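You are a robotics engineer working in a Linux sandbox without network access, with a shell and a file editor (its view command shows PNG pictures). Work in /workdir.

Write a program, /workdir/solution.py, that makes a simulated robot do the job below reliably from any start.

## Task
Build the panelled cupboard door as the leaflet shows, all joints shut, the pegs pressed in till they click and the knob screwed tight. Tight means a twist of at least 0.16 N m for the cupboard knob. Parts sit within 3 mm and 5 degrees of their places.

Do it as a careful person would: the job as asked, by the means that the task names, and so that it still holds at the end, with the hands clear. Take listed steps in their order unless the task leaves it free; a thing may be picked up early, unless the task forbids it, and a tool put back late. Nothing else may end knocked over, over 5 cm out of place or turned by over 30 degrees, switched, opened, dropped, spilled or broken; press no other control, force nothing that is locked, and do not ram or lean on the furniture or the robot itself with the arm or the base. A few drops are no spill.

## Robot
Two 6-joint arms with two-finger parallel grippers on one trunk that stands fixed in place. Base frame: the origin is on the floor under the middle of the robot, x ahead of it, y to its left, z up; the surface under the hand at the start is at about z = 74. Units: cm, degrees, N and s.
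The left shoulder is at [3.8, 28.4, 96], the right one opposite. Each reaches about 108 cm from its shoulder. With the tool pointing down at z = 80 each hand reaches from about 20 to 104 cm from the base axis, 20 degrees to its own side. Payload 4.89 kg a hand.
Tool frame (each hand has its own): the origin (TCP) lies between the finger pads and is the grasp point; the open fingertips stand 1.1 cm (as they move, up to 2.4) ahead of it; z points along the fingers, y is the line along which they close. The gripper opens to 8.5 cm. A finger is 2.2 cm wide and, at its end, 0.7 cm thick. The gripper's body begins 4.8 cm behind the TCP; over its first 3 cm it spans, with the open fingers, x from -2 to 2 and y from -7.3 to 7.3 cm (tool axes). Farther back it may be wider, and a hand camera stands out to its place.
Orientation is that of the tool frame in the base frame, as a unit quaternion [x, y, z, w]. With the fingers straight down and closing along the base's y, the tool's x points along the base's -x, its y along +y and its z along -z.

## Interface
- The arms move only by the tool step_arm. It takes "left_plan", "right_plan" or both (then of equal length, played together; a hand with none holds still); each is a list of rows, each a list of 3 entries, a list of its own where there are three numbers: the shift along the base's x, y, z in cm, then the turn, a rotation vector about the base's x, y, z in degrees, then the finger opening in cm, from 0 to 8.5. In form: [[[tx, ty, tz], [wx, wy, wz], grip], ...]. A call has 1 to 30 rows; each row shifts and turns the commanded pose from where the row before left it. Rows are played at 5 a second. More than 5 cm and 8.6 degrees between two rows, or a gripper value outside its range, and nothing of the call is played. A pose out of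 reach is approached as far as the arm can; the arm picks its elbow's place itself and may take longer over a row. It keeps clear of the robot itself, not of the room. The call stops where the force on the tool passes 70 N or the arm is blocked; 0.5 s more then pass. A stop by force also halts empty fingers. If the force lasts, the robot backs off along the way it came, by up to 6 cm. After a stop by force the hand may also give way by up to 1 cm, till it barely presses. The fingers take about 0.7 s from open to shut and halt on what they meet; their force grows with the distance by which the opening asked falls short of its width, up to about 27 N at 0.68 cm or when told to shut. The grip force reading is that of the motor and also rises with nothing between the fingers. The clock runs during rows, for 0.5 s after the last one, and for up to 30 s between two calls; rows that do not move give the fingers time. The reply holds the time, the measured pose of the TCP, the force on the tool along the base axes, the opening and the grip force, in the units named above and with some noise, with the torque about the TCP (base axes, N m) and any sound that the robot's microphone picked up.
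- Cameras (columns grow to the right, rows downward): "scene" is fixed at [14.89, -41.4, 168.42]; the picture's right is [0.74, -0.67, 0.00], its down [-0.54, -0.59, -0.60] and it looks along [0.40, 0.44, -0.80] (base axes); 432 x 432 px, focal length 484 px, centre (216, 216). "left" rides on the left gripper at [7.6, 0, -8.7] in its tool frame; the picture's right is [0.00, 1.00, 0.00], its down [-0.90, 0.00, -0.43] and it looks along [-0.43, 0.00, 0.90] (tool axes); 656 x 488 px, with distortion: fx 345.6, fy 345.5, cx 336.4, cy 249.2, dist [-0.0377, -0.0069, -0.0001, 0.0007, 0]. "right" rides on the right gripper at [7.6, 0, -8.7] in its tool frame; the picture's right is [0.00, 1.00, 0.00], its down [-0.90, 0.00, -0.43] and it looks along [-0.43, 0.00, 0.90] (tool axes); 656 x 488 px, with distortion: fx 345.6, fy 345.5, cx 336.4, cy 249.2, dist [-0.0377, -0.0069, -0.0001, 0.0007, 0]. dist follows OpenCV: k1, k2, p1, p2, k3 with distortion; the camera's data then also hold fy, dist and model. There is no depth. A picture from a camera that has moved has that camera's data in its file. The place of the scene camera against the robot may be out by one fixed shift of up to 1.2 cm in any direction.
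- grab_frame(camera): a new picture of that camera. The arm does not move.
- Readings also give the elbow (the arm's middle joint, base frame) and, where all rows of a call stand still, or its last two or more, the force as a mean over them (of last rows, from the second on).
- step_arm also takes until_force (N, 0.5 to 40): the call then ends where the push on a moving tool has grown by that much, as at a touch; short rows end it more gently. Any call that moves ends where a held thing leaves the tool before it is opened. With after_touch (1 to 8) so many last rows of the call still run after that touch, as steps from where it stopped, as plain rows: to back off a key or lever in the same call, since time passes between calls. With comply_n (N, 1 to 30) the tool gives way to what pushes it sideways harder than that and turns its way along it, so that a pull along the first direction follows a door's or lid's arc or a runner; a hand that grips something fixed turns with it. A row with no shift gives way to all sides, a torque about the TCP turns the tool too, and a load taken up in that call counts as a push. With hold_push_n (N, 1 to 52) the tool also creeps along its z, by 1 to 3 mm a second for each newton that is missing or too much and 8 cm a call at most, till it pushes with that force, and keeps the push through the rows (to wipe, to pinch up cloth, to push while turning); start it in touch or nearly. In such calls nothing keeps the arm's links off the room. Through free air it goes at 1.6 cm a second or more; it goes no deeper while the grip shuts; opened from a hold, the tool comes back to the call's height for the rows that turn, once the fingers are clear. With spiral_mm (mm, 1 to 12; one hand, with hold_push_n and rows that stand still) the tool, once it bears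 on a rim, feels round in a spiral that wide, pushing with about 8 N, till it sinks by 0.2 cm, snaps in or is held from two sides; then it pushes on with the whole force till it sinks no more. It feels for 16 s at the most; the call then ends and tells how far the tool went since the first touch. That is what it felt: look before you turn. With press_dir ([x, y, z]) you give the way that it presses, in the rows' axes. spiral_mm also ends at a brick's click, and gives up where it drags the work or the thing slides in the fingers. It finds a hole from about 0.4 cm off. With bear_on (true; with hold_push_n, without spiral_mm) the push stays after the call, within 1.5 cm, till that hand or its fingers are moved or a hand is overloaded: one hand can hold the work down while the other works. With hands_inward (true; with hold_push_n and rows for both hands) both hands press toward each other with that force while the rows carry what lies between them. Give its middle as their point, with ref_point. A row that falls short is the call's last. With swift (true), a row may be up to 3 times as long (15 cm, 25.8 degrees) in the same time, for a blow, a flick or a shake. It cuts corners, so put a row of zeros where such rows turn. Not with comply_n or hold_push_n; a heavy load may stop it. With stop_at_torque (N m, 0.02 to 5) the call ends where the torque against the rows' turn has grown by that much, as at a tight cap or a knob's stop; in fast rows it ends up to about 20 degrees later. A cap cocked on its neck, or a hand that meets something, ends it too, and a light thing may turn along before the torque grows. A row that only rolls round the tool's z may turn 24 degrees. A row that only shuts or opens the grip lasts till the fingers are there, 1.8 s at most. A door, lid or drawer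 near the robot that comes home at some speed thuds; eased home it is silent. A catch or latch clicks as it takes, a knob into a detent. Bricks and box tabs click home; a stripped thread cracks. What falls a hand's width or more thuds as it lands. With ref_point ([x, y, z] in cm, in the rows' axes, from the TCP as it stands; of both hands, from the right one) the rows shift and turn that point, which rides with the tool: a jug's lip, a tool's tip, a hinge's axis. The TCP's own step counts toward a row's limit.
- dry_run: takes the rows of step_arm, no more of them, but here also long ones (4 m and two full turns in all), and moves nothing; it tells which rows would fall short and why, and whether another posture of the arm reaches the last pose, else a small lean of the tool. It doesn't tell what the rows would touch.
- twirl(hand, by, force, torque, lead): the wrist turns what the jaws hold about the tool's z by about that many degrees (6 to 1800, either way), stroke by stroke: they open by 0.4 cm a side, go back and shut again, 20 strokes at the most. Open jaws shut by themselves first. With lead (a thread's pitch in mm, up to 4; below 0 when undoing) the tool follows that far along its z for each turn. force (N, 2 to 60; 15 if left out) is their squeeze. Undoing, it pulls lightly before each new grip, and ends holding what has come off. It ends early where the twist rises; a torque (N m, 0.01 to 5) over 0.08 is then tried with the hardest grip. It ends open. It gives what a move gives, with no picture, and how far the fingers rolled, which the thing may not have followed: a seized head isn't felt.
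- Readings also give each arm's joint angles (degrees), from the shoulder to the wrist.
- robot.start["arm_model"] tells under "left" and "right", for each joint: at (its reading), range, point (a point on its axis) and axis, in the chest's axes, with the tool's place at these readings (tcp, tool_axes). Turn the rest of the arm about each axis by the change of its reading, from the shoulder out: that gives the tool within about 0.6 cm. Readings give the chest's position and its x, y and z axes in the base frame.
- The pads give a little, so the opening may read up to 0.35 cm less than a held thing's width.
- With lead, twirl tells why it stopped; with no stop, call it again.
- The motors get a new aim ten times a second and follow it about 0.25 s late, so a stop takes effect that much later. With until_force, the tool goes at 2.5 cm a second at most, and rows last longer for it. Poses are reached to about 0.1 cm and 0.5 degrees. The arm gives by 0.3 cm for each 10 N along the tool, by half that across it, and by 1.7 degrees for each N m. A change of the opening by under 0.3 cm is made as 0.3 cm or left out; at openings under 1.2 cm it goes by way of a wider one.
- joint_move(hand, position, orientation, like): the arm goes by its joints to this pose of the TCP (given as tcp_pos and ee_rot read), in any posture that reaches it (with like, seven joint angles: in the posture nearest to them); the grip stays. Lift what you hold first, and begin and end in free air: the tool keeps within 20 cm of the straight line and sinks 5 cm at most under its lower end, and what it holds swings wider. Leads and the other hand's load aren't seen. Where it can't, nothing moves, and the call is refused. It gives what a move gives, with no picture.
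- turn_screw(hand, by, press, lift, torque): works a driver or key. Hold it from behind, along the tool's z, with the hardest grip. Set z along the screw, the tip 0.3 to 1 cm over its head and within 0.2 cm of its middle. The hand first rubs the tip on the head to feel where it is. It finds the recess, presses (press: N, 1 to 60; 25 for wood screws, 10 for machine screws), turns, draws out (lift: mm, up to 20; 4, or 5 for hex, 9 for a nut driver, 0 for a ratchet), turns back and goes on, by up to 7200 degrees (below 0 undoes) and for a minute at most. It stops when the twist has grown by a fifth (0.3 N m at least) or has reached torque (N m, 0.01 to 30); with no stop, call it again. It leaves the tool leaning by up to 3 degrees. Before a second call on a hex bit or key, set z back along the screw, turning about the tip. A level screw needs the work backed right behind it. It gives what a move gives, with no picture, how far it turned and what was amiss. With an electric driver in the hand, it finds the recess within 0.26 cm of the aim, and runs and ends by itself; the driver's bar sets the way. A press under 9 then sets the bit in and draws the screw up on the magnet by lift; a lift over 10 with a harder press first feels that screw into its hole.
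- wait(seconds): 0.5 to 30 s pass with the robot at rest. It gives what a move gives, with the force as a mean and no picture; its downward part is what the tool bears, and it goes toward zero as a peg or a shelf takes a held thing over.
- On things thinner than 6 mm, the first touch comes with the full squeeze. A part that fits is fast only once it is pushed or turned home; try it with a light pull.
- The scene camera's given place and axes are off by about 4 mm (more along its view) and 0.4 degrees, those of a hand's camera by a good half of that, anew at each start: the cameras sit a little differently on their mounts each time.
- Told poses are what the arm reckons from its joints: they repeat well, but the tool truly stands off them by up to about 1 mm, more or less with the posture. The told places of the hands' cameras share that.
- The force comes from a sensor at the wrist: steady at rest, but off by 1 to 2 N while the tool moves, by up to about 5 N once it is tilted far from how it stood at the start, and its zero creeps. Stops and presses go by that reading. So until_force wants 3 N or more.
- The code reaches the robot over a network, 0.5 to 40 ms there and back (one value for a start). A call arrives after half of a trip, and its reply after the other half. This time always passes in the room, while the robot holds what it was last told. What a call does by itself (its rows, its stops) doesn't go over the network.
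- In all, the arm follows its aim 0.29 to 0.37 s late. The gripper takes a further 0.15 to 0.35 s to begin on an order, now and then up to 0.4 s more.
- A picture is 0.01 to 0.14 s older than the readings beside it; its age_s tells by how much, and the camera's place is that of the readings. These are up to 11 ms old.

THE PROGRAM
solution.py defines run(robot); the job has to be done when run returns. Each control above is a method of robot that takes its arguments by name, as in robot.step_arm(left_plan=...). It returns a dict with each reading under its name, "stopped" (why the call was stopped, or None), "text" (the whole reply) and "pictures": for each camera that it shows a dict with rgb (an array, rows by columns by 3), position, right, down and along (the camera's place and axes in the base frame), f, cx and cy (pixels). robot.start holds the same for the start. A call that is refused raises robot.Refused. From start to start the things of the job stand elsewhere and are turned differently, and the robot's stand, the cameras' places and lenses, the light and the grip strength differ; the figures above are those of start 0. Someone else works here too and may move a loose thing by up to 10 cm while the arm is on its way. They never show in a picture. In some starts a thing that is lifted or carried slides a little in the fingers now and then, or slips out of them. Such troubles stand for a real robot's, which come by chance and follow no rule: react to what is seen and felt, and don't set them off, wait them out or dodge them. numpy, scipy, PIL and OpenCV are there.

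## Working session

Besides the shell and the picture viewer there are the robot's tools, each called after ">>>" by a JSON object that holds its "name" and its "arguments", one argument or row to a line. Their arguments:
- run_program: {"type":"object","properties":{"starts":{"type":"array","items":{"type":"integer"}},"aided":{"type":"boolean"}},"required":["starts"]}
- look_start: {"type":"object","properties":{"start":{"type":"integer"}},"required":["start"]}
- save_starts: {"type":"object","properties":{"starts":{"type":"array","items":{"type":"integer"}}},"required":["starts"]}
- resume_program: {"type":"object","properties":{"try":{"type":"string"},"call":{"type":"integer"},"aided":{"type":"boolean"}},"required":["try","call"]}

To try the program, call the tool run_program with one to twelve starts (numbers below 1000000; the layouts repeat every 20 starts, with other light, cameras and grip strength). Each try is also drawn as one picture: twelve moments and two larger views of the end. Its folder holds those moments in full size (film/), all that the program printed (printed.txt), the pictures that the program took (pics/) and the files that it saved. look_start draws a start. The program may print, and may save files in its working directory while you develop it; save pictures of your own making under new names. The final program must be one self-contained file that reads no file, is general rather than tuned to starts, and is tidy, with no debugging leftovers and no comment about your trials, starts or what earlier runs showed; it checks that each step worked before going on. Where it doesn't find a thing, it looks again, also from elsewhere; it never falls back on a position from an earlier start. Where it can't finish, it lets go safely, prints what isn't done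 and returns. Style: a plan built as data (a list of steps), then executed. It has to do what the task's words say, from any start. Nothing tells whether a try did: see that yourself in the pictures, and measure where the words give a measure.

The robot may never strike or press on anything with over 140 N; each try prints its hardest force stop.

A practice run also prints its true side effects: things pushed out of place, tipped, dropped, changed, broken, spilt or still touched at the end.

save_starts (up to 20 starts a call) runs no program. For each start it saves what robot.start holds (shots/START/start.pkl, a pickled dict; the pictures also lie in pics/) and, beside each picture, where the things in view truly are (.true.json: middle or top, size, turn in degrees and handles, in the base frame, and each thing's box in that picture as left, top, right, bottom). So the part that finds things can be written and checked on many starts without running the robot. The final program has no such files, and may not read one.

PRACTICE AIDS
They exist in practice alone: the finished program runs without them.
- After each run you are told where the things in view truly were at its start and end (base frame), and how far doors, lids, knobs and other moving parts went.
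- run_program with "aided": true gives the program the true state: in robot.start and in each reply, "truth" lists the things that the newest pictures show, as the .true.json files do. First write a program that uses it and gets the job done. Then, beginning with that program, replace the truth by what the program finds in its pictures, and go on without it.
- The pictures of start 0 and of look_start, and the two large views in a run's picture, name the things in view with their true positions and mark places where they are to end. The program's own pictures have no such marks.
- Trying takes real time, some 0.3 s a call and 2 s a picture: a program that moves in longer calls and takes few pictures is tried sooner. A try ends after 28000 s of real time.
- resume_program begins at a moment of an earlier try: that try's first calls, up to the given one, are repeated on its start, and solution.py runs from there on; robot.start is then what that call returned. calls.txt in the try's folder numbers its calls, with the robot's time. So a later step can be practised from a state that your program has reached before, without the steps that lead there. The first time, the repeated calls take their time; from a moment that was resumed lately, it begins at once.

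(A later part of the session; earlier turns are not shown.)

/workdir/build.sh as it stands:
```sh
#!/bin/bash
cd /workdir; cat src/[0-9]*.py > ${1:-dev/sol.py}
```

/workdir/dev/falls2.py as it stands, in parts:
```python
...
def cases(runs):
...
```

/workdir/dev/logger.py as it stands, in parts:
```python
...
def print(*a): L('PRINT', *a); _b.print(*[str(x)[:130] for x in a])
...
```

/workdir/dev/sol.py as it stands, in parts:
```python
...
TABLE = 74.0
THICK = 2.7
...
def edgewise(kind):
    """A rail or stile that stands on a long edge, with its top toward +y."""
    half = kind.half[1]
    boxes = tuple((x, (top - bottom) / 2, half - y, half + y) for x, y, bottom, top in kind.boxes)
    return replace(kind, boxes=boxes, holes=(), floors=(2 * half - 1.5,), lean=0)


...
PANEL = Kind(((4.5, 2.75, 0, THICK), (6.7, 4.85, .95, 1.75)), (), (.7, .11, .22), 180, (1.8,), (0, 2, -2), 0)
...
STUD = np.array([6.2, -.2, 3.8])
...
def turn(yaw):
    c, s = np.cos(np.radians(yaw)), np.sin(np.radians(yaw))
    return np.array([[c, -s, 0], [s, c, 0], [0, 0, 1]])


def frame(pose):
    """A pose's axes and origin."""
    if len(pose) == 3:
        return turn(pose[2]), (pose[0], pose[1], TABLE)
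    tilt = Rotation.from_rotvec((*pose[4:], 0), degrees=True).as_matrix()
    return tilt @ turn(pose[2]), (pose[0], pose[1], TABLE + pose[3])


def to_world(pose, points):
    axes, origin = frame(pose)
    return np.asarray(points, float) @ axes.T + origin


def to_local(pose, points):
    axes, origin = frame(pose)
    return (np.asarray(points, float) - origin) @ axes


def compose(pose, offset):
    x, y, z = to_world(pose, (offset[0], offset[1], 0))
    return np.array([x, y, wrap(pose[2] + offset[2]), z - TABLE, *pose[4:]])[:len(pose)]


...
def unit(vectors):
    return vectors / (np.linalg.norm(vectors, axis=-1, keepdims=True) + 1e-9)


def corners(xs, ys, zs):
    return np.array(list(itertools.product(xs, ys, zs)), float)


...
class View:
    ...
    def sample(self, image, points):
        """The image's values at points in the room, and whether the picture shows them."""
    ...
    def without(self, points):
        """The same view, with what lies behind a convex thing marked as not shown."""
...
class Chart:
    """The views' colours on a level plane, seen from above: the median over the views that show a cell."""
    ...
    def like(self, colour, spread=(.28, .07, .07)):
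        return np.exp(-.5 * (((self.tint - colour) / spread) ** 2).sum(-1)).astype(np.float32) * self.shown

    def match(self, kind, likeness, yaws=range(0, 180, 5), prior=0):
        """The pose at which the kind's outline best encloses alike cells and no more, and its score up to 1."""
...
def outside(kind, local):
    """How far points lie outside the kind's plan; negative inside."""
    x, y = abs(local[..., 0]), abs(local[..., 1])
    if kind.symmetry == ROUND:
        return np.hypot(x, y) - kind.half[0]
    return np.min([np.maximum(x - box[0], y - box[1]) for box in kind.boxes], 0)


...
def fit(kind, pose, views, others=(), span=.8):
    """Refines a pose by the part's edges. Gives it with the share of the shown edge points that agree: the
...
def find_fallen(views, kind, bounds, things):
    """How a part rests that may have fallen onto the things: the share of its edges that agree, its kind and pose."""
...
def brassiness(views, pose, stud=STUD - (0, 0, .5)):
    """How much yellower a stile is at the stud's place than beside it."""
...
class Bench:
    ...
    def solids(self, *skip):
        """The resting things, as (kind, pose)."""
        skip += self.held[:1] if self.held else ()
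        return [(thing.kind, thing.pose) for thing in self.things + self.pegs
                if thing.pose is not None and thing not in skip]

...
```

View /workdir/runs/044_start78/film.png

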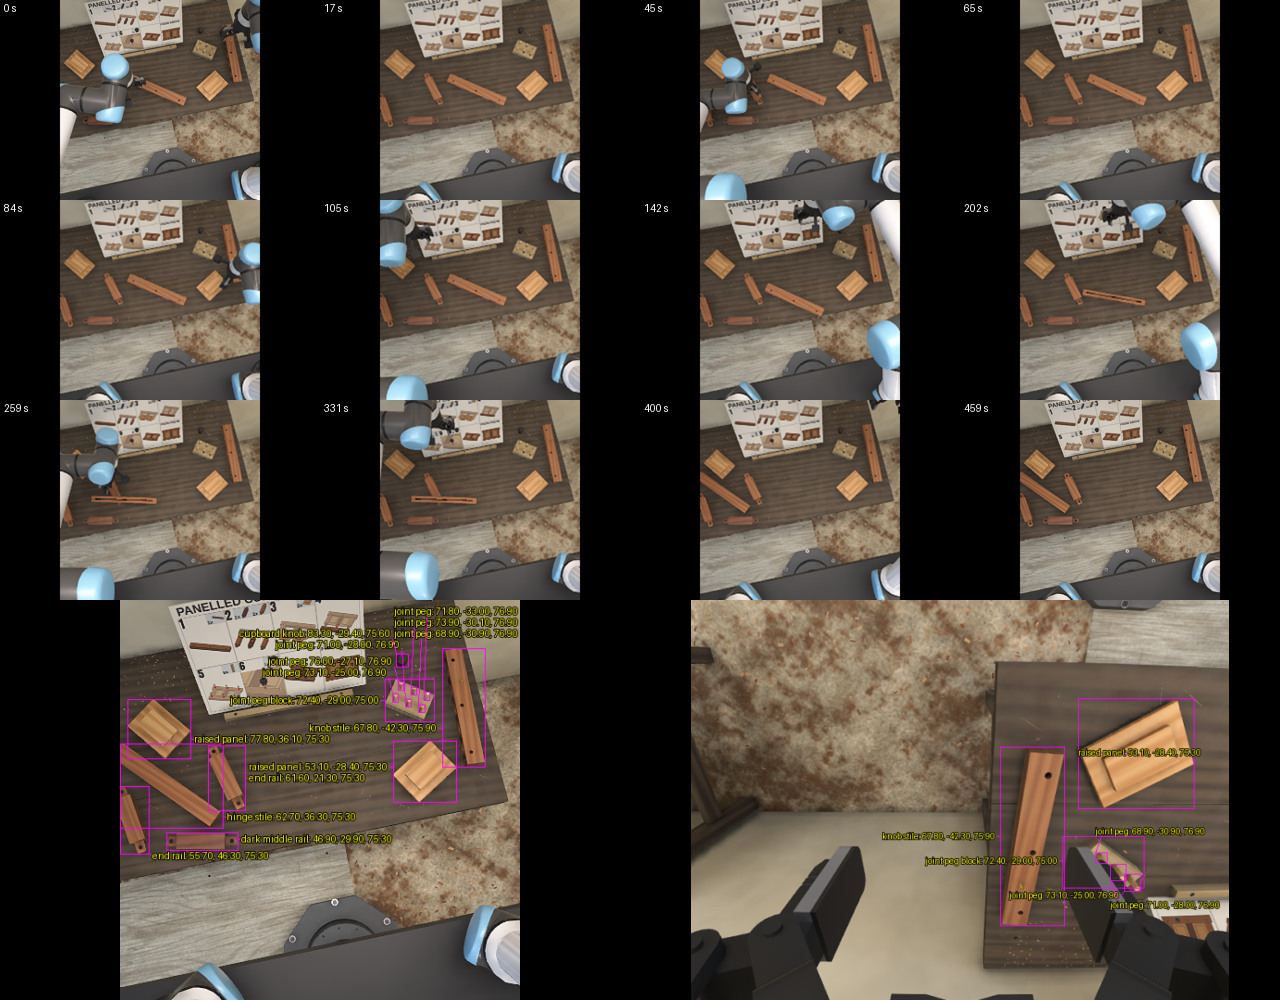

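```bash
cd /workdir; ./build.sh; grep -H "fallen.*EDGE" runs/04[1-4]_*/log.txt | cut -c1-170; cat dev/t_odd2.py; for s in 72 60; do echo == $s; awk '/STEP knob stile/{on=1} on' runs/044_start$s/log.txt | grep -E 'STEP|PRINT|DROP|ODD|fallen|grasp|found' | cut -c1-200; done
```

```text
runs/041_start61/log.txt: 509.5 fallen 0.55 EDGE [63.0, 42.8, 90.4, -0.1, -0.3, 4.6] middle [63.2, 42.8, 75.9]
runs/041_start64/log.txt: 249.2 fallen 0.7 EDGE [64.0, 10.0, 1.0, 0.0, -2.1, -0.3] middle [64.0, 10.1, 76.0]
runs/041_start64/log.txt: 568.5 fallen 0.63 EDGE [68.6, 28.1, 6.8, -0.0, 0.6, -0.2] middle [68.6, 28.1, 76.0]
runs/041_start70/log.txt: 421.8 fallen 0.82 EDGE [64.1, 21.4, -2.5, 0.2, 0.6, 0.2] middle [64.1, 21.4, 76.2]
runs/042_start67/log.txt: 955.3 fallen 0.85 EDGE [63.1, -12.0, 109.6, 0.1, -0.2, 0.4] middle [63.1, -12.0, 76.3]
runs/043_start71/log.txt: 866.2 fallen 0.75 EDGE [53.8, -26.1, 114.4, 0.4, -0.0, 2.4] middle [53.9, -26.1, 76.6]
runs/044_start70/log.txt: 262.5 fallen 0.12 EDGE [69.4, 7.4, 53.1, 0.6, -1.5, 2.4] middle [69.5, 7.4, 76.8]
runs/044_start73/log.txt: 410.0 fallen 0.64 EDGE [61.9, -1.9, 45.5, 0.1, 0.8, 0.4] middle [61.9, -2.0, 76.1]
runs/044_start73/log.txt: 984.2 fallen 0.94 EDGE [79.0, -39.7, 169.6, 0.2, -0.2, -0.1] middle [79.0, -39.7, 76.4]
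runs/044_start74/log.txt: 462.2 fallen 0.76 EDGE [57.1, 27.8, -0.8, 0.1, -0.3, 0.0] middle [57.1, 27.8, 76.1]
runs/044_start78/log.txt: 217.6 fallen 0.8 EDGE [52.6, 1.8, 68.2, -0.1, -0.5, -1.1] middle [52.6, 1.8, 76.1]
runs/044_start78/log.txt: 335.8 fallen 0.62 EDGE [53.9, 16.4, 77.8, 1.8, 6.8, -1.6] middle [53.9, 16.2, 77.9]
from falls2 import *
tiles=[]; seen=set()
for run,n,shop,part,views,truth,got in cases(['041_start67','041_start71']):
    if part.name!='knob stile' or run in seen: continue
    seen.add(run)
    c=np.array([62.5,-12.2,76.2]) if '67' in run else np.array([53.5,-26.3,76.2])
    k=0
    for v in views():
        uv=v.project(c); d=np.linalg.norm(c-v.position)
        if 30<uv[0]<630 and 30<uv[1]<460 and v.sample(v.red,c[None])[1][0] and k<3:
            r=int(18*345/d); k+=1
            im=cv2.getRectSubPix(v.rgb[:,:,::-1].astype(np.uint8),(2*r,2*r),tuple(map(float,uv))); tiles.append(cv2.resize(im,(520,520),interpolation=cv2.INTER_CUBIC))
tiles=tiles[:6]; tiles+=[tiles[0]*0]*(-len(tiles)%3)
cv2.imwrite('/workdir/view/a.png',np.vstack([np.hstack(tiles[i:i+3]) for i in range(0,len(tiles),3)]))
== 72
1002.6 STEP knob stile
1008.2   #565 grasp r p[79.76, -37.44, 81.7] y6.9 l0.1 F[-0.3, -0.4, -0.1] g6.04   
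1009.2   #566 grasp r p[79.86, -37.49, 81.7] y6.4 l0.0 F[0.1, -0.7, -0.4] g6.04   
1012.0   #567 grasp r p[79.75, -37.53, 76.64] y6.4 l0.0 F[0.1, -0.7, -0.3] g6.04 {'until_force': 6}  
1013.8   #568 grasp r p[79.76, -37.54, 76.65] y6.4 l0.0 F[0.0, -0.7, -0.5] g4.4   
1013.8 grasped knob stile right 0 0 0 0.5 1.6
1015.1 DROP knob stile 8 18
1021.8 PRINT knob stile: the knob stile has left the fingers
1028.4 ODD knob stile [73.7, -17.6, 79.1] 149.0 16
1028.4 ODD joint peg [81.6, -20.4, 77.0] -94.0 25
1028.4 ODD joint peg [80.4, -24.1, 76.9] -102.0 10
1028.4 ODD joint peg [82.0, -32.1, 74.5] 166.0 90
1045.6 fallen 0.92  [73.7, -18.2, -32.3, 3.4, -15.9, -2.2] middle [73.7, -17.9, 78.7]
1075.9   #594 grasp r p[73.31, -15.76, 86.21] y-33.4 l10.9 F[0.2, -0.7, -0.4] g6.0   
1078.7   #595 grasp r p[73.54, -17.02, 81.4] y-33.4 l10.9 F[0.1, -1.0, -0.2] g6.0 {'until_force': 6}  
1080.7   #596 grasp r p[73.52, -17.01, 81.4] y-33.4 l10.6 F[0.1, -0.7, -0.2] g4.4   
1080.7 grasped knob stile right 0 0 0 2 1.6
1091.4 ODD knob stile [72.5, -30.3, 76.4] 150.0 15
1091.4 ODD joint peg [81.5, -20.5, 77.0] -93.0 24
1091.4 ODD joint peg [80.4, -24.0, 77.0] -103.0 13
1091.4 ODD joint peg [82.1, -32.1, 74.4] 167.0 89
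1111.9 found knob stile [72.44, -30.62, -29.91] err [-0.06, -0.32] 0.1 tilt 15
1117.8 STEP knob stile
1127.0   #626 grasp r p[72.82, -30.66, 81.62] y-29.9 l0.1 F[0.2, -0.8, -0.1] g6.04   
1128.0   #627 grasp r p[72.85, -30.58, 81.72] y-30.4 l0.1 F[0.1, -0.9, -0.6] g6.04   
1130.8   #628 grasp r p[72.88, -30.59, 76.64] y-30.4 l-0.3 F[-0.3, -0.3, 0.0] g6.04 {'until_force': 6}  
1132.7   #629 grasp r p[72.86, -30.62, 76.64] y-30.4 l-0.4 F[0.1, -0.6, -0.5] g4.88   
1132.7 PRINT knob stile: the fingers shut to 4.88 cm, which is not the knob stile
1139.6 ODD knob stile [72.4, -30.5, 76.4] 149.0 13
1156.6 fallen 0.97  [72.6, -30.2, -31.0, 0.7, 11.7, -7.0] middle [72.4, -30.5, 76.0]
1184.9   #652 grasp r p[71.49, -31.99, 83.58] y-31.1 l-0.1 F[0.2, -0.5, -0.3] g6.04   
1187.5   #653 grasp r p[72.03, -30.97, 78.8] y-31.0 l0.3 F[0.4, -0.4, 0.4] g6.04 {'until_force': 6}  
1189.5   #654 grasp r p[72.03, -30.97, 78.8] y-31.0 l0.3 F[0.2, -0.1, 0.2] g4.4   
1189.5 grasped knob stile right 0 0 0 2 1.6
1218.8 found knob stile [72.44, -30.66, -29.41] err [-0.06, -0.36] 0.6 tilt 15
1224.6 STEP knob stile
1233.8   #684 grasp r p[72.89, -30.73, 81.74] y-29.8 l-0.1 F[-0.1, -0.6, -0.1] g6.04   
1236.5   #685 grasp r p[72.83, -30.67, 76.63] y-29.8 l-0.1 F[-0.1, -0.6, 0.1] g6.04 {'until_force': 6}  
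1238.3   #686 grasp r p[72.83, -30.65, 76.63] y-29.8 l-0.1 F[-0.1, -0.8, 0.0] g4.88   
1238.3 PRINT knob stile: the fingers shut to 4.88 cm, which is not the knob stile
1245.3 ODD knob stile [72.4, -30.6, 76.4] 150.0 14
1262.4 fallen 0.98  [72.6, -30.3, -30.5, 0.7, 11.7, -7.1] middle [72.5, -30.6, 76.0]
1292.0   #709 grasp r p[71.47, -32.2, 83.69] y-30.7 l-0.1 F[0.0, -0.2, -0.2] g6.04   
1293.0   #710 grasp r p[71.57, -32.12, 83.59] y-30.1 l0.6 F[0.4, -0.7, 0.2] g6.04   
1295.6   #711 grasp r p[72.2, -31.15, 78.81] y-30.7 l-0.1 F[0.1, 0.0, 0.3] g6.04 {'until_force': 6}  
1297.6   #712 grasp r p[72.2, -31.15, 78.79] y-30.7 l-0.1 F[0.2, -0.4, 0.3] g4.4   
1297.6 grasped knob stile right 0 0 0 2 1.6
1327.3 found knob stile [72.56, -30.59, -29.3] err [0.06, -0.29] -0.3 tilt 15
1333.3 STEP knob stile
1341.7   #742 grasp r p[72.91, -30.64, 81.69] y-29.7 l-0.2 F[-0.3, -0.3, -0.1] g6.04   
1344.5   #743 grasp r p[72.71, -30.66, 76.6] y-29.1 l0.4 F[0.0, -0.2, 0.3] g6.04 {'until_force': 6}  
1346.3   #744 grasp r p[72.72, -30.66, 76.61] y-29.1 l0.4 F[0.0, -0.4, 0.0] g4.8   
1346.3 PRINT knob stile: the fingers shut to 4.8 cm, which is not the knob stile
1352.6 ODD knob stile [72.3, -30.6, 76.3] 151.0 13
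1369.8 fallen 0.98  [72.4, -30.4, -29.4, 0.7, 10.5, -6.0] middle [72.3, -30.6, 76.0]
1397.5   #767 grasp r p[71.47, -32.0, 83.59] y-29.1 l0.2 F[-0.1, -0.4, -0.2] g6.0   
1400.1   #768 grasp r p[71.98, -31.12, 78.82] y-29.2 l0.2 F[0.0, -0.3, 0.2] g6.0 {'until_force': 6}  
1402.1   #769 grasp r p[71.98, -31.13, 78.83] y-29.4 l0.0 F[0.3, -0.8, 0.4] g4.4   
1402.1 grasped knob stile right 0 0 0 2 1.6
1411.7 ODD joint peg [81.5, -20.5, 77.0] -93.0 23
1411.7 ODD joint peg [80.4, -24.0, 77.0] -103.0 14
1432.1 found knob stile [72.49, -30.7, -29.73] err [-0.01, -0.3] 0.3 tilt 13
1437.9 STEP knob stile
1446.5   #799 grasp r p[72.91, -30.73, 81.73] y-29.9 l-0.2 F[-0.5, -0.4, 0.0] g6.04   
1449.2   #800 grasp r p[72.95, -30.71, 76.64] y-29.9 l-0.1 F[0.0, -0.2, -0.1] g6.04 {'until_force': 6}  
1451.5   #801 grasp r p[72.95, -30.71, 76.64] y-29.9 l-0.1 F[-0.1, -0.6, 0.1] g4.84   
1451.5 PRINT knob stile: the fingers shut to 4.84 cm, which is not the knob stile
1458.2 ODD knob stile [72.4, -30.6, 76.3] 150.0 12
1475.4 fallen 0.98  [72.6, -30.3, -30.6, 0.6, 10.8, -6.4] middle [72.5, -30.6, 76.0]
1500.6   #824 grasp r p[71.64, -32.04, 83.71] y-30.4 l0.0 F[0.1, -0.5, 0.1] g6.0   
1501.6   #825 grasp r p[71.55, -32.02, 83.6] y-30.9 l-0.0 F[0.2, -0.4, 0.1] g6.0   
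1504.2   #826 grasp r p[72.16, -31.05, 78.64] y-30.5 l-0.1 F[0.2, -0.4, 0.0] g6.0 {'until_force': 6}  
1506.0   #827 grasp r p[72.2, -31.08, 78.64] y-30.3 l0.1 F[0.4, -0.6, -0.2] g4.4   
1506.0 grasped knob stile right 0 0 0 2 1.6
1515.4 ODD joint peg [82.5, -32.0, 74.5] 170.0 88
1535.3 found knob stile [72.35, -30.61, -29.83] err [-0.05, -0.31] 0.2 tilt 13
1540.9 STEP knob stile
1549.4   #857 grasp r p[72.62, -30.7, 81.73] y-30.2 l0.1 F[-0.1, -0.6, 0.3] g6.04   
1550.4   #858 grasp r p[72.67, -30.58, 81.62] y-30.2 l0.1 F[0.0, -0.7, -0.2] g6.04   
1553.0   #859 grasp r p[72.77, -30.59, 76.75] y-29.7 l-0.3 F[-0.3, -0.8, -0.1] g6.04 {'until_force': 6}  
1554.8   #860 grasp r p[72.77, -30.59, 76.75] y-29.7 l-0.3 F[-0.3, -0.7, -0.1] g4.84   
1554.8 PRINT knob stile: the fingers shut to 4.84 cm, which is not the knob stile
1561.2 PRINT Not done: knob stile, joints shut
== 60
 922.6 STEP knob stile
 931.7   #490 grasp r p[78.12, -35.87, 81.66] y-8.1 l0.1 F[0.0, 0.1, 0.0] g6.05   
 932.8   #491 grasp r p[78.15, -35.7, 81.67] y-7.7 l0.1 F[0.4, 0.3, -0.2] g6.05   
 933.9   #492 grasp r p[78.06, -35.79, 81.67] y-8.1 l0.1 F[0.1, 0.0, -0.2] g6.05   
 936.6   #493 grasp r p[78.06, -35.8, 76.69] y-8.1 l0.1 F[0.1, 0.3, -0.3] g6.05 {'until_force': 6}  
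 938.7   #494 grasp r p[78.07, -35.78, 76.7] y-8.3 l-0.2 F[-0.4, -0.1, -0.6] g4.42   
 938.7 grasped knob stile right 0 0 0 0.5 1.6
 940.2 DROP knob stile 10 20
 946.8 PRINT knob stile: the knob stile has left the fingers
 954.3 ODD knob stile [64.8, -14.1, 79.0] 133.0 39
 954.3 ODD joint peg [71.9, -13.8, 77.0] -110.0 23
 954.3 ODD joint peg [71.2, -18.1, 76.9] -112.0 26
 954.3 ODD joint peg [69.9, -21.6, 76.9] -94.0 23
 954.3 ODD joint peg [74.0, -21.7, 77.0] -99.0 3
 972.4 fallen 0.71  [64.9, -14.3, 131.8, 3.4, -21.6, 11.7] middle [65.1, -13.8, 78.6]
1007.4   #520 grasp r p[66.76, -11.02, 85.75] y-50.1 l9.7 F[-0.1, 0.4, -0.7] g6.05   
1008.4   #521 grasp r p[66.67, -10.87, 85.79] y-50.1 l9.7 F[0.3, 0.5, -1.0] g6.05   
1011.3   #522 grasp r p[65.71, -12.72, 81.15] y-49.6 l9.6 F[0.1, 0.3, -1.3] g6.05 {'until_force': 6}  
1013.5   #523 grasp r p[65.72, -12.7, 81.2] y-49.6 l9.3 F[0.5, 0.7, 0.8] g3.04   
1013.5 PRINT knob stile: the fingers shut to 3.04 cm, which is not the knob stile
1019.9 ODD knob stile [64.5, -14.4, 78.8] 134.0 43
1019.9 ODD joint peg [71.7, -13.9, 76.9] -109.0 22
1019.9 ODD joint peg [69.6, -21.8, 77.1] -91.0 34
1031.2 ODD joint peg [71.1, -18.1, 76.9] -111.0 22
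1033.2 ODD joint peg [74.0, -21.8, 77.0] -98.0 7
1037.8 fallen 0.68  [64.6, -14.5, 132.8, 3.2, -18.9, 10.3] middle [64.8, -14.1, 78.5]
1069.8   #546 grasp r p[66.18, -11.56, 85.77] y-48.4 l7.6 F[0.0, 0.1, -0.9] g6.05   
1072.7   #547 grasp r p[65.33, -13.21, 81.19] y-48.4 l7.6 F[0.0, 0.6, -0.9] g6.05 {'until_force': 6}  
1074.4   #548 grasp r p[65.34, -13.19, 81.2] y-48.0 l7.4 F[-0.1, 0.2, 0.0] g2.91   
1074.4 PRINT knob stile: the fingers shut to 2.91 cm, which is not the knob stile
1080.4 ODD knob stile [64.2, -14.9, 78.3] 135.0 52
1080.4 ODD joint peg [71.5, -14.1, 76.9] -108.0 21
1080.4 ODD joint peg [69.3, -22.3, 77.0] -85.0 53
1082.3 ODD joint peg [71.0, -18.2, 76.9] -111.0 21
1093.8 ODD joint peg [74.0, -21.8, 77.0] -97.0 10
1098.4 fallen 0.57  [64.4, -14.7, 134.2, 2.8, -10.8, 3.1] middle [64.5, -14.4, 78.1]
1131.8   #571 grasp r p[64.93, -12.98, 85.79] y-46.5 l5.7 F[-0.2, 0.3, -0.6] g6.02   
1134.4   #572 grasp r p[64.7, -13.86, 80.91] y-46.0 l5.7 F[-0.2, 0.8, -0.8] g6.02 {'until_force': 6}  
1136.6   #573 grasp r p[64.72, -13.84, 81.08] y-45.8 l5.7 F[0.0, 0.2, 2.4] g3.07   
1136.6 PRINT knob stile: the fingers shut to 3.07 cm, which is not the knob stile
1142.8 ODD knob stile [64.0, -15.0, 78.3] 135.0 54
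1142.8 ODD joint peg [69.2, -22.3, 77.0] -83.0 55
1144.8 ODD joint peg [71.0, -18.2, 76.9] -111.0 20
1154.2 ODD joint peg [74.0, -21.8, 77.0] -97.0 11
1160.8 fallen 0.6  [64.4, -14.7, 135.3, 2.7, -8.4, 0.7] middle [64.4, -14.5, 78.1]
1192.0   #596 grasp r p[64.47, -13.35, 85.8] y-45.0 l5.7 F[0.1, 0.3, -0.8] g6.05   
1194.7   #597 grasp r p[64.52, -14.1, 80.93] y-44.8 l5.4 F[-0.1, 0.8, -1.5] g6.05 {'until_force': 6}  
1196.1   #598 grasp r p[64.53, -14.11, 81.12] y-44.7 l5.4 F[-0.6, 0.0, 3.6] g3.04   
1196.1 PRINT knob stile: the fingers shut to 3.04 cm, which is not the knob stile
1203.4 ODD knob stile [63.8, -15.3, 78.2] 136.0 67
1203.4 ODD joint peg [69.0, -22.5, 76.8] -74.0 67
1205.4 ODD joint peg [71.0, -18.2, 76.9] -111.0 19
1221.3 fallen 0.53  [63.9, -15.1, -44.2, 3.3, -10.0, 1.9] middle [64.0, -14.9, 78.7]
1253.0   #621 grasp r p[64.22, -13.55, 86.46] y-44.3 l5.7 F[0.0, 0.2, -1.6] g6.05   
1254.1   #622 grasp r p[64.23, -13.53, 86.36] y-44.8 l5.8 F[-0.1, 0.2, -1.6] g6.05   
1256.8   #623 grasp r p[64.08, -14.46, 81.41] y-44.3 l5.4 F[-0.1, 0.6, -1.0] g6.05 {'until_force': 6}  
1258.2   #624 grasp r p[64.08, -14.45, 81.4] y-44.3 l5.4 F[-0.4, 0.3, -0.8] g2.75   
1258.2 PRINT knob stile: the fingers shut to 2.75 cm, which is not the knob stile
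1265.0 PRINT Not done: knob stile, joints shut
```

```bash
cd /workdir/dev; cat > t_top.py <<'E'
from falls2 import *
def hole_depth(views, pose, z):
    levels=[]
    for view in views:
        points = to_world(pose, corners((-12.5,0,12.5),(THICK/2,),(z,)))[:,None] + np.outer((0,-1.3,1.3), frame(pose)[0][:,0])
        light, shown = view.sample(view.log[...,0].copy(), points)
        facing = unit(to_local(pose, view.position))[1]
        if facing > .25:
            levels += list((light[:,1:].mean(1)-light[:,0])[shown.all(1)])
    return np.mean(levels or [0]), len(levels)
for run,n,shop,part,views,truth,got in cases(['042_start67','043_start71','044_start73','044_start78','041_start67','041_start71']):
    if 'stile' not in part.name or not truth or float(truth.split()[-1])<70 or float(truth.split()[-1])>110: continue
    V=[v.without(shop.leaflet.points) for v in views()]
    share,kind,pose=find_fallen(V,part.kind,shop.table+((-2,-1),(-2,2)),shop.solids(part))
    print(run,n,part.name,truth,'|',round(share,2),kind.width,pose)
    for p in (pose,compose(pose,(0,0,180))):
        print('   yaw',round(p[2]),[ (round(float(a),2),b) for a,b in (hole_depth(V,p,z) for z in (1.5,2.9))],[round(float(brassiness(V,p,s)),2) for s in ((STUD[0], 2, 2.4), (-STUD[0], 2, 2))])
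E
OMP_NUM_THREADS=1 python3 t_top.py 2>&1 | tail -40
```

```text
Traceback (most recent call last):
  File "/workdir/dev/t_top.py", line 11, in <module>
    for run,n,shop,part,views,truth,got in cases(['042_start67','043_start71','044_start73','044_start78','041_start67','041_start71']):
                                           ~~~~~^^^^^^^^^^^^^^^^^^^^^^^^^^^^^^^^^^^^^^^^^^^^^^^^^^^^^^^^^^^^^^^^^^^^^^^^^^^^^^^^^^^^^^^
  File "/workdir/dev/falls2.py", line 11, in cases
    g=max(k for k in range(i) if ' grasped ' in log[k]); name=re.match(r'(.*?) (left|right) ',log[g].split('grasped ')[1]).group(1)
ValueError: max() iterable argument is empty
```

```bash
cd /workdir/dev; sed -i "s/'042_start67','043_start71',//" t_top.py; OMP_NUM_THREADS=1 python3 t_top.py 2>&1 | tail -40
```

```text
044_start73 535 knob stile knob stile [79.0, -40.3, 76.2] 170.0 90 | 0.94 2.7 [ 78.98 -39.72 169.58   0.22  -0.18  -0.1 ]
   yaw 170 [(0.0, 0), (0.0, 0)] [-0.0, 0.43]
   yaw -10 [(-0.02, 5), (-0.03, 5)] [-0.01, -0.01]
Traceback (most recent call last):
  File "/workdir/dev/t_top.py", line 11, in <module>
    for run,n,shop,part,views,truth,got in cases(['044_start73','044_start78','041_start67','041_start71']):
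                                           ~~~~~^^^^^^^^^^^^^^^^^^^^^^^^^^^^^^^^^^^^^^^^^^^^^^^^^^^^^^^^^^^
  File "/workdir/dev/falls2.py", line 11, in cases
    g=max(k for k in range(i) if ' grasped ' in log[k]); name=re.match(r'(.*?) (left|right) ',log[g].split('grasped ')[1]).group(1)
ValueError: max() iterable argument is empty
```

```bash
cd /workdir/dev; python3 - <<'E'
s=open('falls2.py').read()
s=s.replace("g=max(k for k in range(i) if ' grasped ' in log[k]); name=","g=max((k for k in range(i) if ' grasped ' in log[k]),default=None)\n            if g is None: continue\n            name=")
open('falls2.py','w').write(s)
E
sed -i "s/'044_start73',//" t_top.py; OMP_NUM_THREADS=1 python3 t_top.py 2>&1 | tail -40
```

```text
044_start78 107 hinge stile hinge stile [52.6, 1.9, 76.2] -112.0 90 | 0.8 2.7 [52.64  1.8  68.24 -0.08 -0.47 -1.1 ]
   yaw 68 [(-0.0, 2), (0.01, 2)] [-0.0, 0.0]
   yaw -112 [(0.0, 1), (0.73, 1)] [-0.0, -0.0]
044_start78 133 hinge stile hinge stile [54.4, 16.2, 78.4] -102.0 77 | 0.43 4.4 [ 55.14  16.12  77.21   3.64   5.56 -11.77]
   yaw 77 [(0.0, 0), (0.0, 0)] [0.01, -0.0]
   yaw -103 [(-0.01, 2), (0.23, 2)] [0.0, -0.0]
044_start78 153 hinge stile hinge stile [54.4, 16.2, 78.4] -102.0 77 | 0.62 2.7 [53.95 16.45 77.82  1.76  6.85 -1.6 ]
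   yaw 78 [(0.0, 0), (0.0, 0)] [0.01, -0.01]
   yaw -102 [(0.0, 0), (0.0, 0)] [0.01, 0.0]
041_start67 509 knob stile knob stile [62.5, -12.2, 76.2] 110.0 90 | 0.92 2.7 [ 63.1  -12.   109.56   0.05  -0.24   0.45]
   yaw 110 [(0.01, 2), (0.42, 2)] [-0.0, 0.53]
   yaw -70 [(0.0, 0), (0.0, 0)] [0.0, 0.0]
041_start67 534 knob stile knob stile [62.5, -12.2, 76.2] 110.0 90 | 0.83 2.7 [ 62.92 -12.07 109.53   0.08  -0.16   0.43]
   yaw 110 [(0.02, 2), (0.51, 2)] [-0.0, 0.41]
   yaw -70 [(0.0, 0), (0.0, 0)] [-0.01, -0.01]
041_start67 561 knob stile knob stile [62.5, -12.2, 76.2] 110.0 90 | 0.89 2.7 [ 62.78 -12.11 109.61   0.03  -0.17   0.42]
   yaw 110 [(-0.0, 3), (0.43, 3)] [-0.0, 0.45]
   yaw -70 [(0.0, 0), (0.0, 0)] [-0.01, 0.01]
041_start67 586 knob stile knob stile [62.5, -12.2, 76.2] 110.0 90 | 0.92 2.7 [ 62.67 -12.14 109.58   0.02  -0.14   0.48]
   yaw 110 [(0.01, 3), (0.33, 2)] [-0.01, 0.54]
   yaw -70 [(0.0, 0), (0.0, 0)] [0.01, 0.01]
041_start67 612 knob stile knob stile [62.5, -12.2, 76.2] 110.0 90 | 0.88 2.7 [ 62.62 -12.17 109.55   0.05  -0.26   0.52]
   yaw 110 [(0.02, 2), (0.58, 2)] [-0.01, 0.43]
   yaw -70 [(0.02, 3), (0.01, 3)] [0.01, -0.0]
041_start71 466 knob stile knob stile [53.5, -26.3, 76.2] 114.0 90 | 0.72 2.7 [ 53.78 -26.05 114.35   0.46   0.04   2.44]
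   yaw 114 [(0.0, 0), (0.0, 0)] [-0.0, 0.42]
   yaw -66 [(0.02, 1), (0.0, 1)] [0.01, 0.0]
041_start71 491 knob stile knob stile [53.4, -26.3, 76.2] 114.0 90 | 0.73 2.7 [ 53.7  -26.09 114.31   0.43  -0.67   2.08]
   yaw 114 [(0.0, 0), (0.0, 0)] [-0.0, 0.45]
   yaw -66 [(0.0, 0), (0.0, 0)] [0.01, 0.0]
041_start71 516 knob stile knob stile [53.4, -26.3, 76.2] 114.0 90 | 0.74 2.7 [ 53.58 -26.18 114.13   0.3   -0.1    2.02]
   yaw 114 [(0.0, 0), (0.0, 0)] [0.0, 0.33]
   yaw -66 [(-0.01, 1), (-0.01, 1)] [0.02, -0.0]
041_start71 541 knob stile knob stile [53.4, -26.3, 76.2] 114.0 90 | 0.78 2.7 [ 53.36 -26.24 114.15   0.33  -0.43   2.39]
   yaw 114 [(0.0, 0), (0.0, 0)] [0.01, 0.45]
   yaw -66 [(-0.01, 1), (-0.01, 1)] [0.01, -0.01]
041_start71 566 knob stile knob stile [53.4, -26.3, 76.2] 114.0 90 | 0.79 2.7 [ 53.28 -26.25 113.89   0.4   -0.4    1.69]
   yaw 114 [(0.0, 0), (0.0, 0)] [-0.01, 0.49]
   yaw -66 [(0.0, 0), (0.0, 0)] [-0.0, -0.02]
```

```bash
cd /workdir; cp -r src dev/src_044; cat dev/ed.py; cd dev; cat > t_roll.py <<'E'
from falls2 import *
import time
for run,n,shop,part,views,truth,got in cases(['044_start60']):
    if part.name!='knob stile': continue
    V=[v.without(shop.leaflet.points) for v in views()]
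    kind,things=part.kind,shop.solids(part)
    chart = Chart(V, shop.table+((-2,-1),(-2,2)), 3)
    for other, pose in things:
        if (other is PANEL) == (kind is PANEL):
            chart.shown *= outside(other, to_local(pose, chart.points)) > .5
    _, near = chart.match(kind, chart.like(kind.colour))
    print(run,n,truth,'|',got)
    for shape,angle,rest in [(kind,a,(3,*(r*turn(near[2])[:2,0]))) for a in (0,180) for r in (40,-40)]+[(edgewise(kind),0,(THICK,0,0))]+[(edgewise(kind),0,(2.2,*(r*turn(near[2])[:2,0]))) for r in (30,-30)]:
        pose=np.append(near+(0,0,angle),rest)
        pose[:2]-=(to_world(pose,shape.middle-(0,0,TABLE))-(*near[:2],0))[:2]
        for span in (1.6,.4,.2): pose,share=fit(shape,pose,V,things,span)
        print('   ',shape.width,angle,np.round(rest),round(share,2),pose,to_world(pose,shape.middle-(0,0,TABLE)),round(np.hypot(*pose[4:])))
E
OMP_NUM_THREADS=1 python3 t_roll.py 2>&1 | tail -50
```

```text
def sub(p, *pairs):
    p='/workdir/src/'+p; s=open(p).read()
    for a,b in pairs:
        assert s.count(a)==1,(p,a,s.count(a))
        s=s.replace(a,b)
    open(p,'w').write(s)
def span(p,a,b,new):
    p='/workdir/src/'+p; s=open(p).read(); i=s.index(a); j=s.index(b,i) if b else len(s)
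    open(p,'w').write(s[:i]+new+s[j:])
044_start60 502 knob stile [64.8, -14.1, 79.0] 133.0 39 | 0.71  [64.9, -14.3, 131.8, 3.4, -21.6, 11.7] middle [65.1, -13.8, 78.6]
    4.4 0 [  3. -26.  31.] 0.72 [ 64.85 -14.29 131.75   3.44 -22.26  12.36] [ 65.14 -13.79  78.66] 25
    4.4 0 [  3.  26. -31.] 0.28 [ 65.83 -13.31 136.23   3.73  20.68 -31.76] [ 65.13 -13.76  78.8 ] 38
    4.4 180 [  3. -26.  31.] 0.27 [ 64.87 -14.32 -48.27   3.49 -22.92  13.04] [ 65.17 -13.8   78.7 ] 26
    4.4 180 [  3.  26. -31.] 0.91 [ 65.82 -13.31 -43.78   3.73  20.79 -31.82] [ 65.13 -13.76  78.79] 38
    2.7 0 [3. 0. 0.] 0.35 [ 64.53 -14.09 131.4    2.31   2.4    1.37] [ 64.58 -14.19  78.51] 3
    2.7 0 [  2. -19.  23.] 0.58 [ 64.25 -14.98 131.94   3.36 -22.8   11.55] [ 64.68 -14.14  79.35] 26
    2.7 0 [  2.  19. -23.] 0.48 [ 66.14 -12.87 133.29   3.2   22.81 -27.49] [ 65.15 -13.69  78.98] 36
044_start60 528 knob stile [64.5, -14.4, 78.8] 134.0 43 | 0.68  [64.6, -14.5, 132.8, 3.2, -18.9, 10.3] middle [64.8, -14.1, 78.5]
    4.4 0 [  3. -28.  28.] 0.65 [ 64.58 -14.52 132.69   3.24 -19.43  10.67] [ 64.83 -14.07  78.49] 22
    4.4 0 [  3.  28. -28.] 0.29 [ 65.56 -13.49 136.64   3.53  24.56 -33.74] [ 64.83 -14.02  78.54] 42
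    4.4 180 [  3. -28.  28.] 0.26 [ 64.57 -14.52 -47.42   3.33 -20.23  11.47] [ 64.83 -14.05  78.57] 23
    4.4 180 [  3.  28. -28.] 0.91 [ 65.57 -13.5  -43.33   3.55  24.76 -33.88] [ 64.84 -14.03  78.55] 42
    2.7 0 [3. 0. 0.] 0.54 [ 64.38 -14.84 133.74   2.61  -8.52  -1.95] [ 64.31 -14.52  78.79] 9
    2.7 0 [  2. -21.  21.] 0.61 [ 63.84 -15.33 130.79   3.08 -37.35  30.72] [ 64.88 -14.06  78.54] 48
    2.7 0 [  2.  21. -21.] 0.47 [ 65.73 -13.29 133.03   2.52  20.14 -22.69] [ 64.9  -14.03  78.42] 30
044_start60 553 knob stile [64.2, -14.9, 78.3] 135.0 52 | 0.57  [64.4, -14.7, 134.2, 2.8, -10.8, 3.1] middle [64.5, -14.4, 78.1]
    4.4 0 [  3. -28.  28.] 0.18 [ 64.09 -14.76 133.19   2.13 -24.68  17.87] [ 64.49 -14.2   77.3 ] 30
    4.4 0 [  3.  28. -28.] 0.14 [ 65.28 -13.83 136.81   2.65  24.8  -31.65] [ 64.6  -14.37  77.68] 40
    4.4 180 [  3. -28.  28.] 0.13 [ 64.23 -14.9  -46.83   2.16 -24.47  17.69] [ 64.63 -14.35  77.32] 30
    4.4 180 [  3.  28. -28.] 0.31 [ 65.22 -13.75 -43.23   2.67  25.65 -31.69] [ 64.53 -14.31  77.69] 41
    2.7 0 [3. 0. 0.] 0.49 [ 64.23 -15.02 134.34   1.74  -5.06  -2.09] [ 64.15 -14.83  77.93] 5
    2.7 0 [  2. -21.  21.] 0.52 [ 63.71 -15.46 133.09   2.54 -24.81  18.28] [ 64.38 -14.55  78.43] 31
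    2.7 0 [  2.  21. -21.] 0.42 [ 65.5  -13.81 137.85   2.3   18.32 -18.99] [ 64.79 -14.49  78.27] 26
044_start60 578 knob stile [64.0, -15.0, 78.3] 135.0 54 | 0.6  [64.4, -14.7, 135.3, 2.7, -8.4, 0.7] middle [64.4, -14.5, 78.1]
    4.4 0 [  3. -28.  28.] 0.36 [ 63.82 -15.2  134.18   3.38 -21.81  14.2 ] [ 64.15 -14.71  78.59] 26
    4.4 0 [  3.  28. -28.] 0.19 [ 65.19 -13.89 137.69   2.72  27.03 -32.42] [ 64.49 -14.47  77.72] 42
    4.4 180 [  3. -28.  28.] 0.41 [ 63.8  -15.13 -45.85   3.48 -21.59  15.16] [ 64.14 -14.64  78.69] 26
    4.4 180 [  3.  28. -28.] 0.52 [ 65.05 -13.84 -41.98   3.03  30.52 -32.86] [ 64.35 -14.48  77.98] 45
    2.7 0 [3. 0. 0.] 0.57 [ 64.13 -15.09 135.32   1.82  -4.49  -2.84] [ 64.02 -14.91  78.01] 5
    2.7 0 [  2. -21.  21.] 0.65 [ 63.55 -15.57 133.79   2.38 -28.86  21.93] [ 64.34 -14.54  78.16] 36
    2.7 0 [  2.  21. -21.] 0.42 [ 65.48 -13.26 138.68   2.69  24.73 -23.28] [ 64.64 -14.15  78.51] 34
044_start60 603 knob stile [63.8, -15.3, 78.2] 136.0 67 | 0.53  [63.9, -15.1, -44.2, 3.3, -10.0, 1.9] middle [64.0, -14.9, 78.7]
    4.4 0 [  3. -28.  28.] 0.21 [ 63.02 -15.83 134.99   4.2  -34.61  32.56] [ 63.7  -15.1   79.11] 48
    4.4 0 [  3.  28. -28.] 0.2 [ 65.09 -13.95 139.1    2.91  35.47 -39.19] [ 64.29 -14.67  77.72] 53
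    4.4 180 [  3. -28.  28.] 0.35 [ 63.01 -15.76 -45.52   4.9  -36.08  33.3 ] [ 63.7  -15.01  79.78] 49
    4.4 180 [  3.  28. -28.] 0.3 [ 65.1  -13.93 -40.94   2.89  35.89 -39.34] [ 64.3  -14.66  77.69] 53
    2.7 0 [3. 0. 0.] 0.53 [ 63.87 -15.38 136.42   2.03  -1.47  -6.37] [ 63.62 -15.32  78.21] 7
    2.7 0 [  2. -21.  21.] 0.7 [ 63.66 -15.56 134.96   2.18 -21.22  12.91] [ 64.14 -14.77  78.17] 25
    2.7 0 [  2.  21. -21.] 0.52 [ 65.82 -13.33 138.28   2.06  25.4  -30.88] [ 64.73 -14.23  77.74] 40
```

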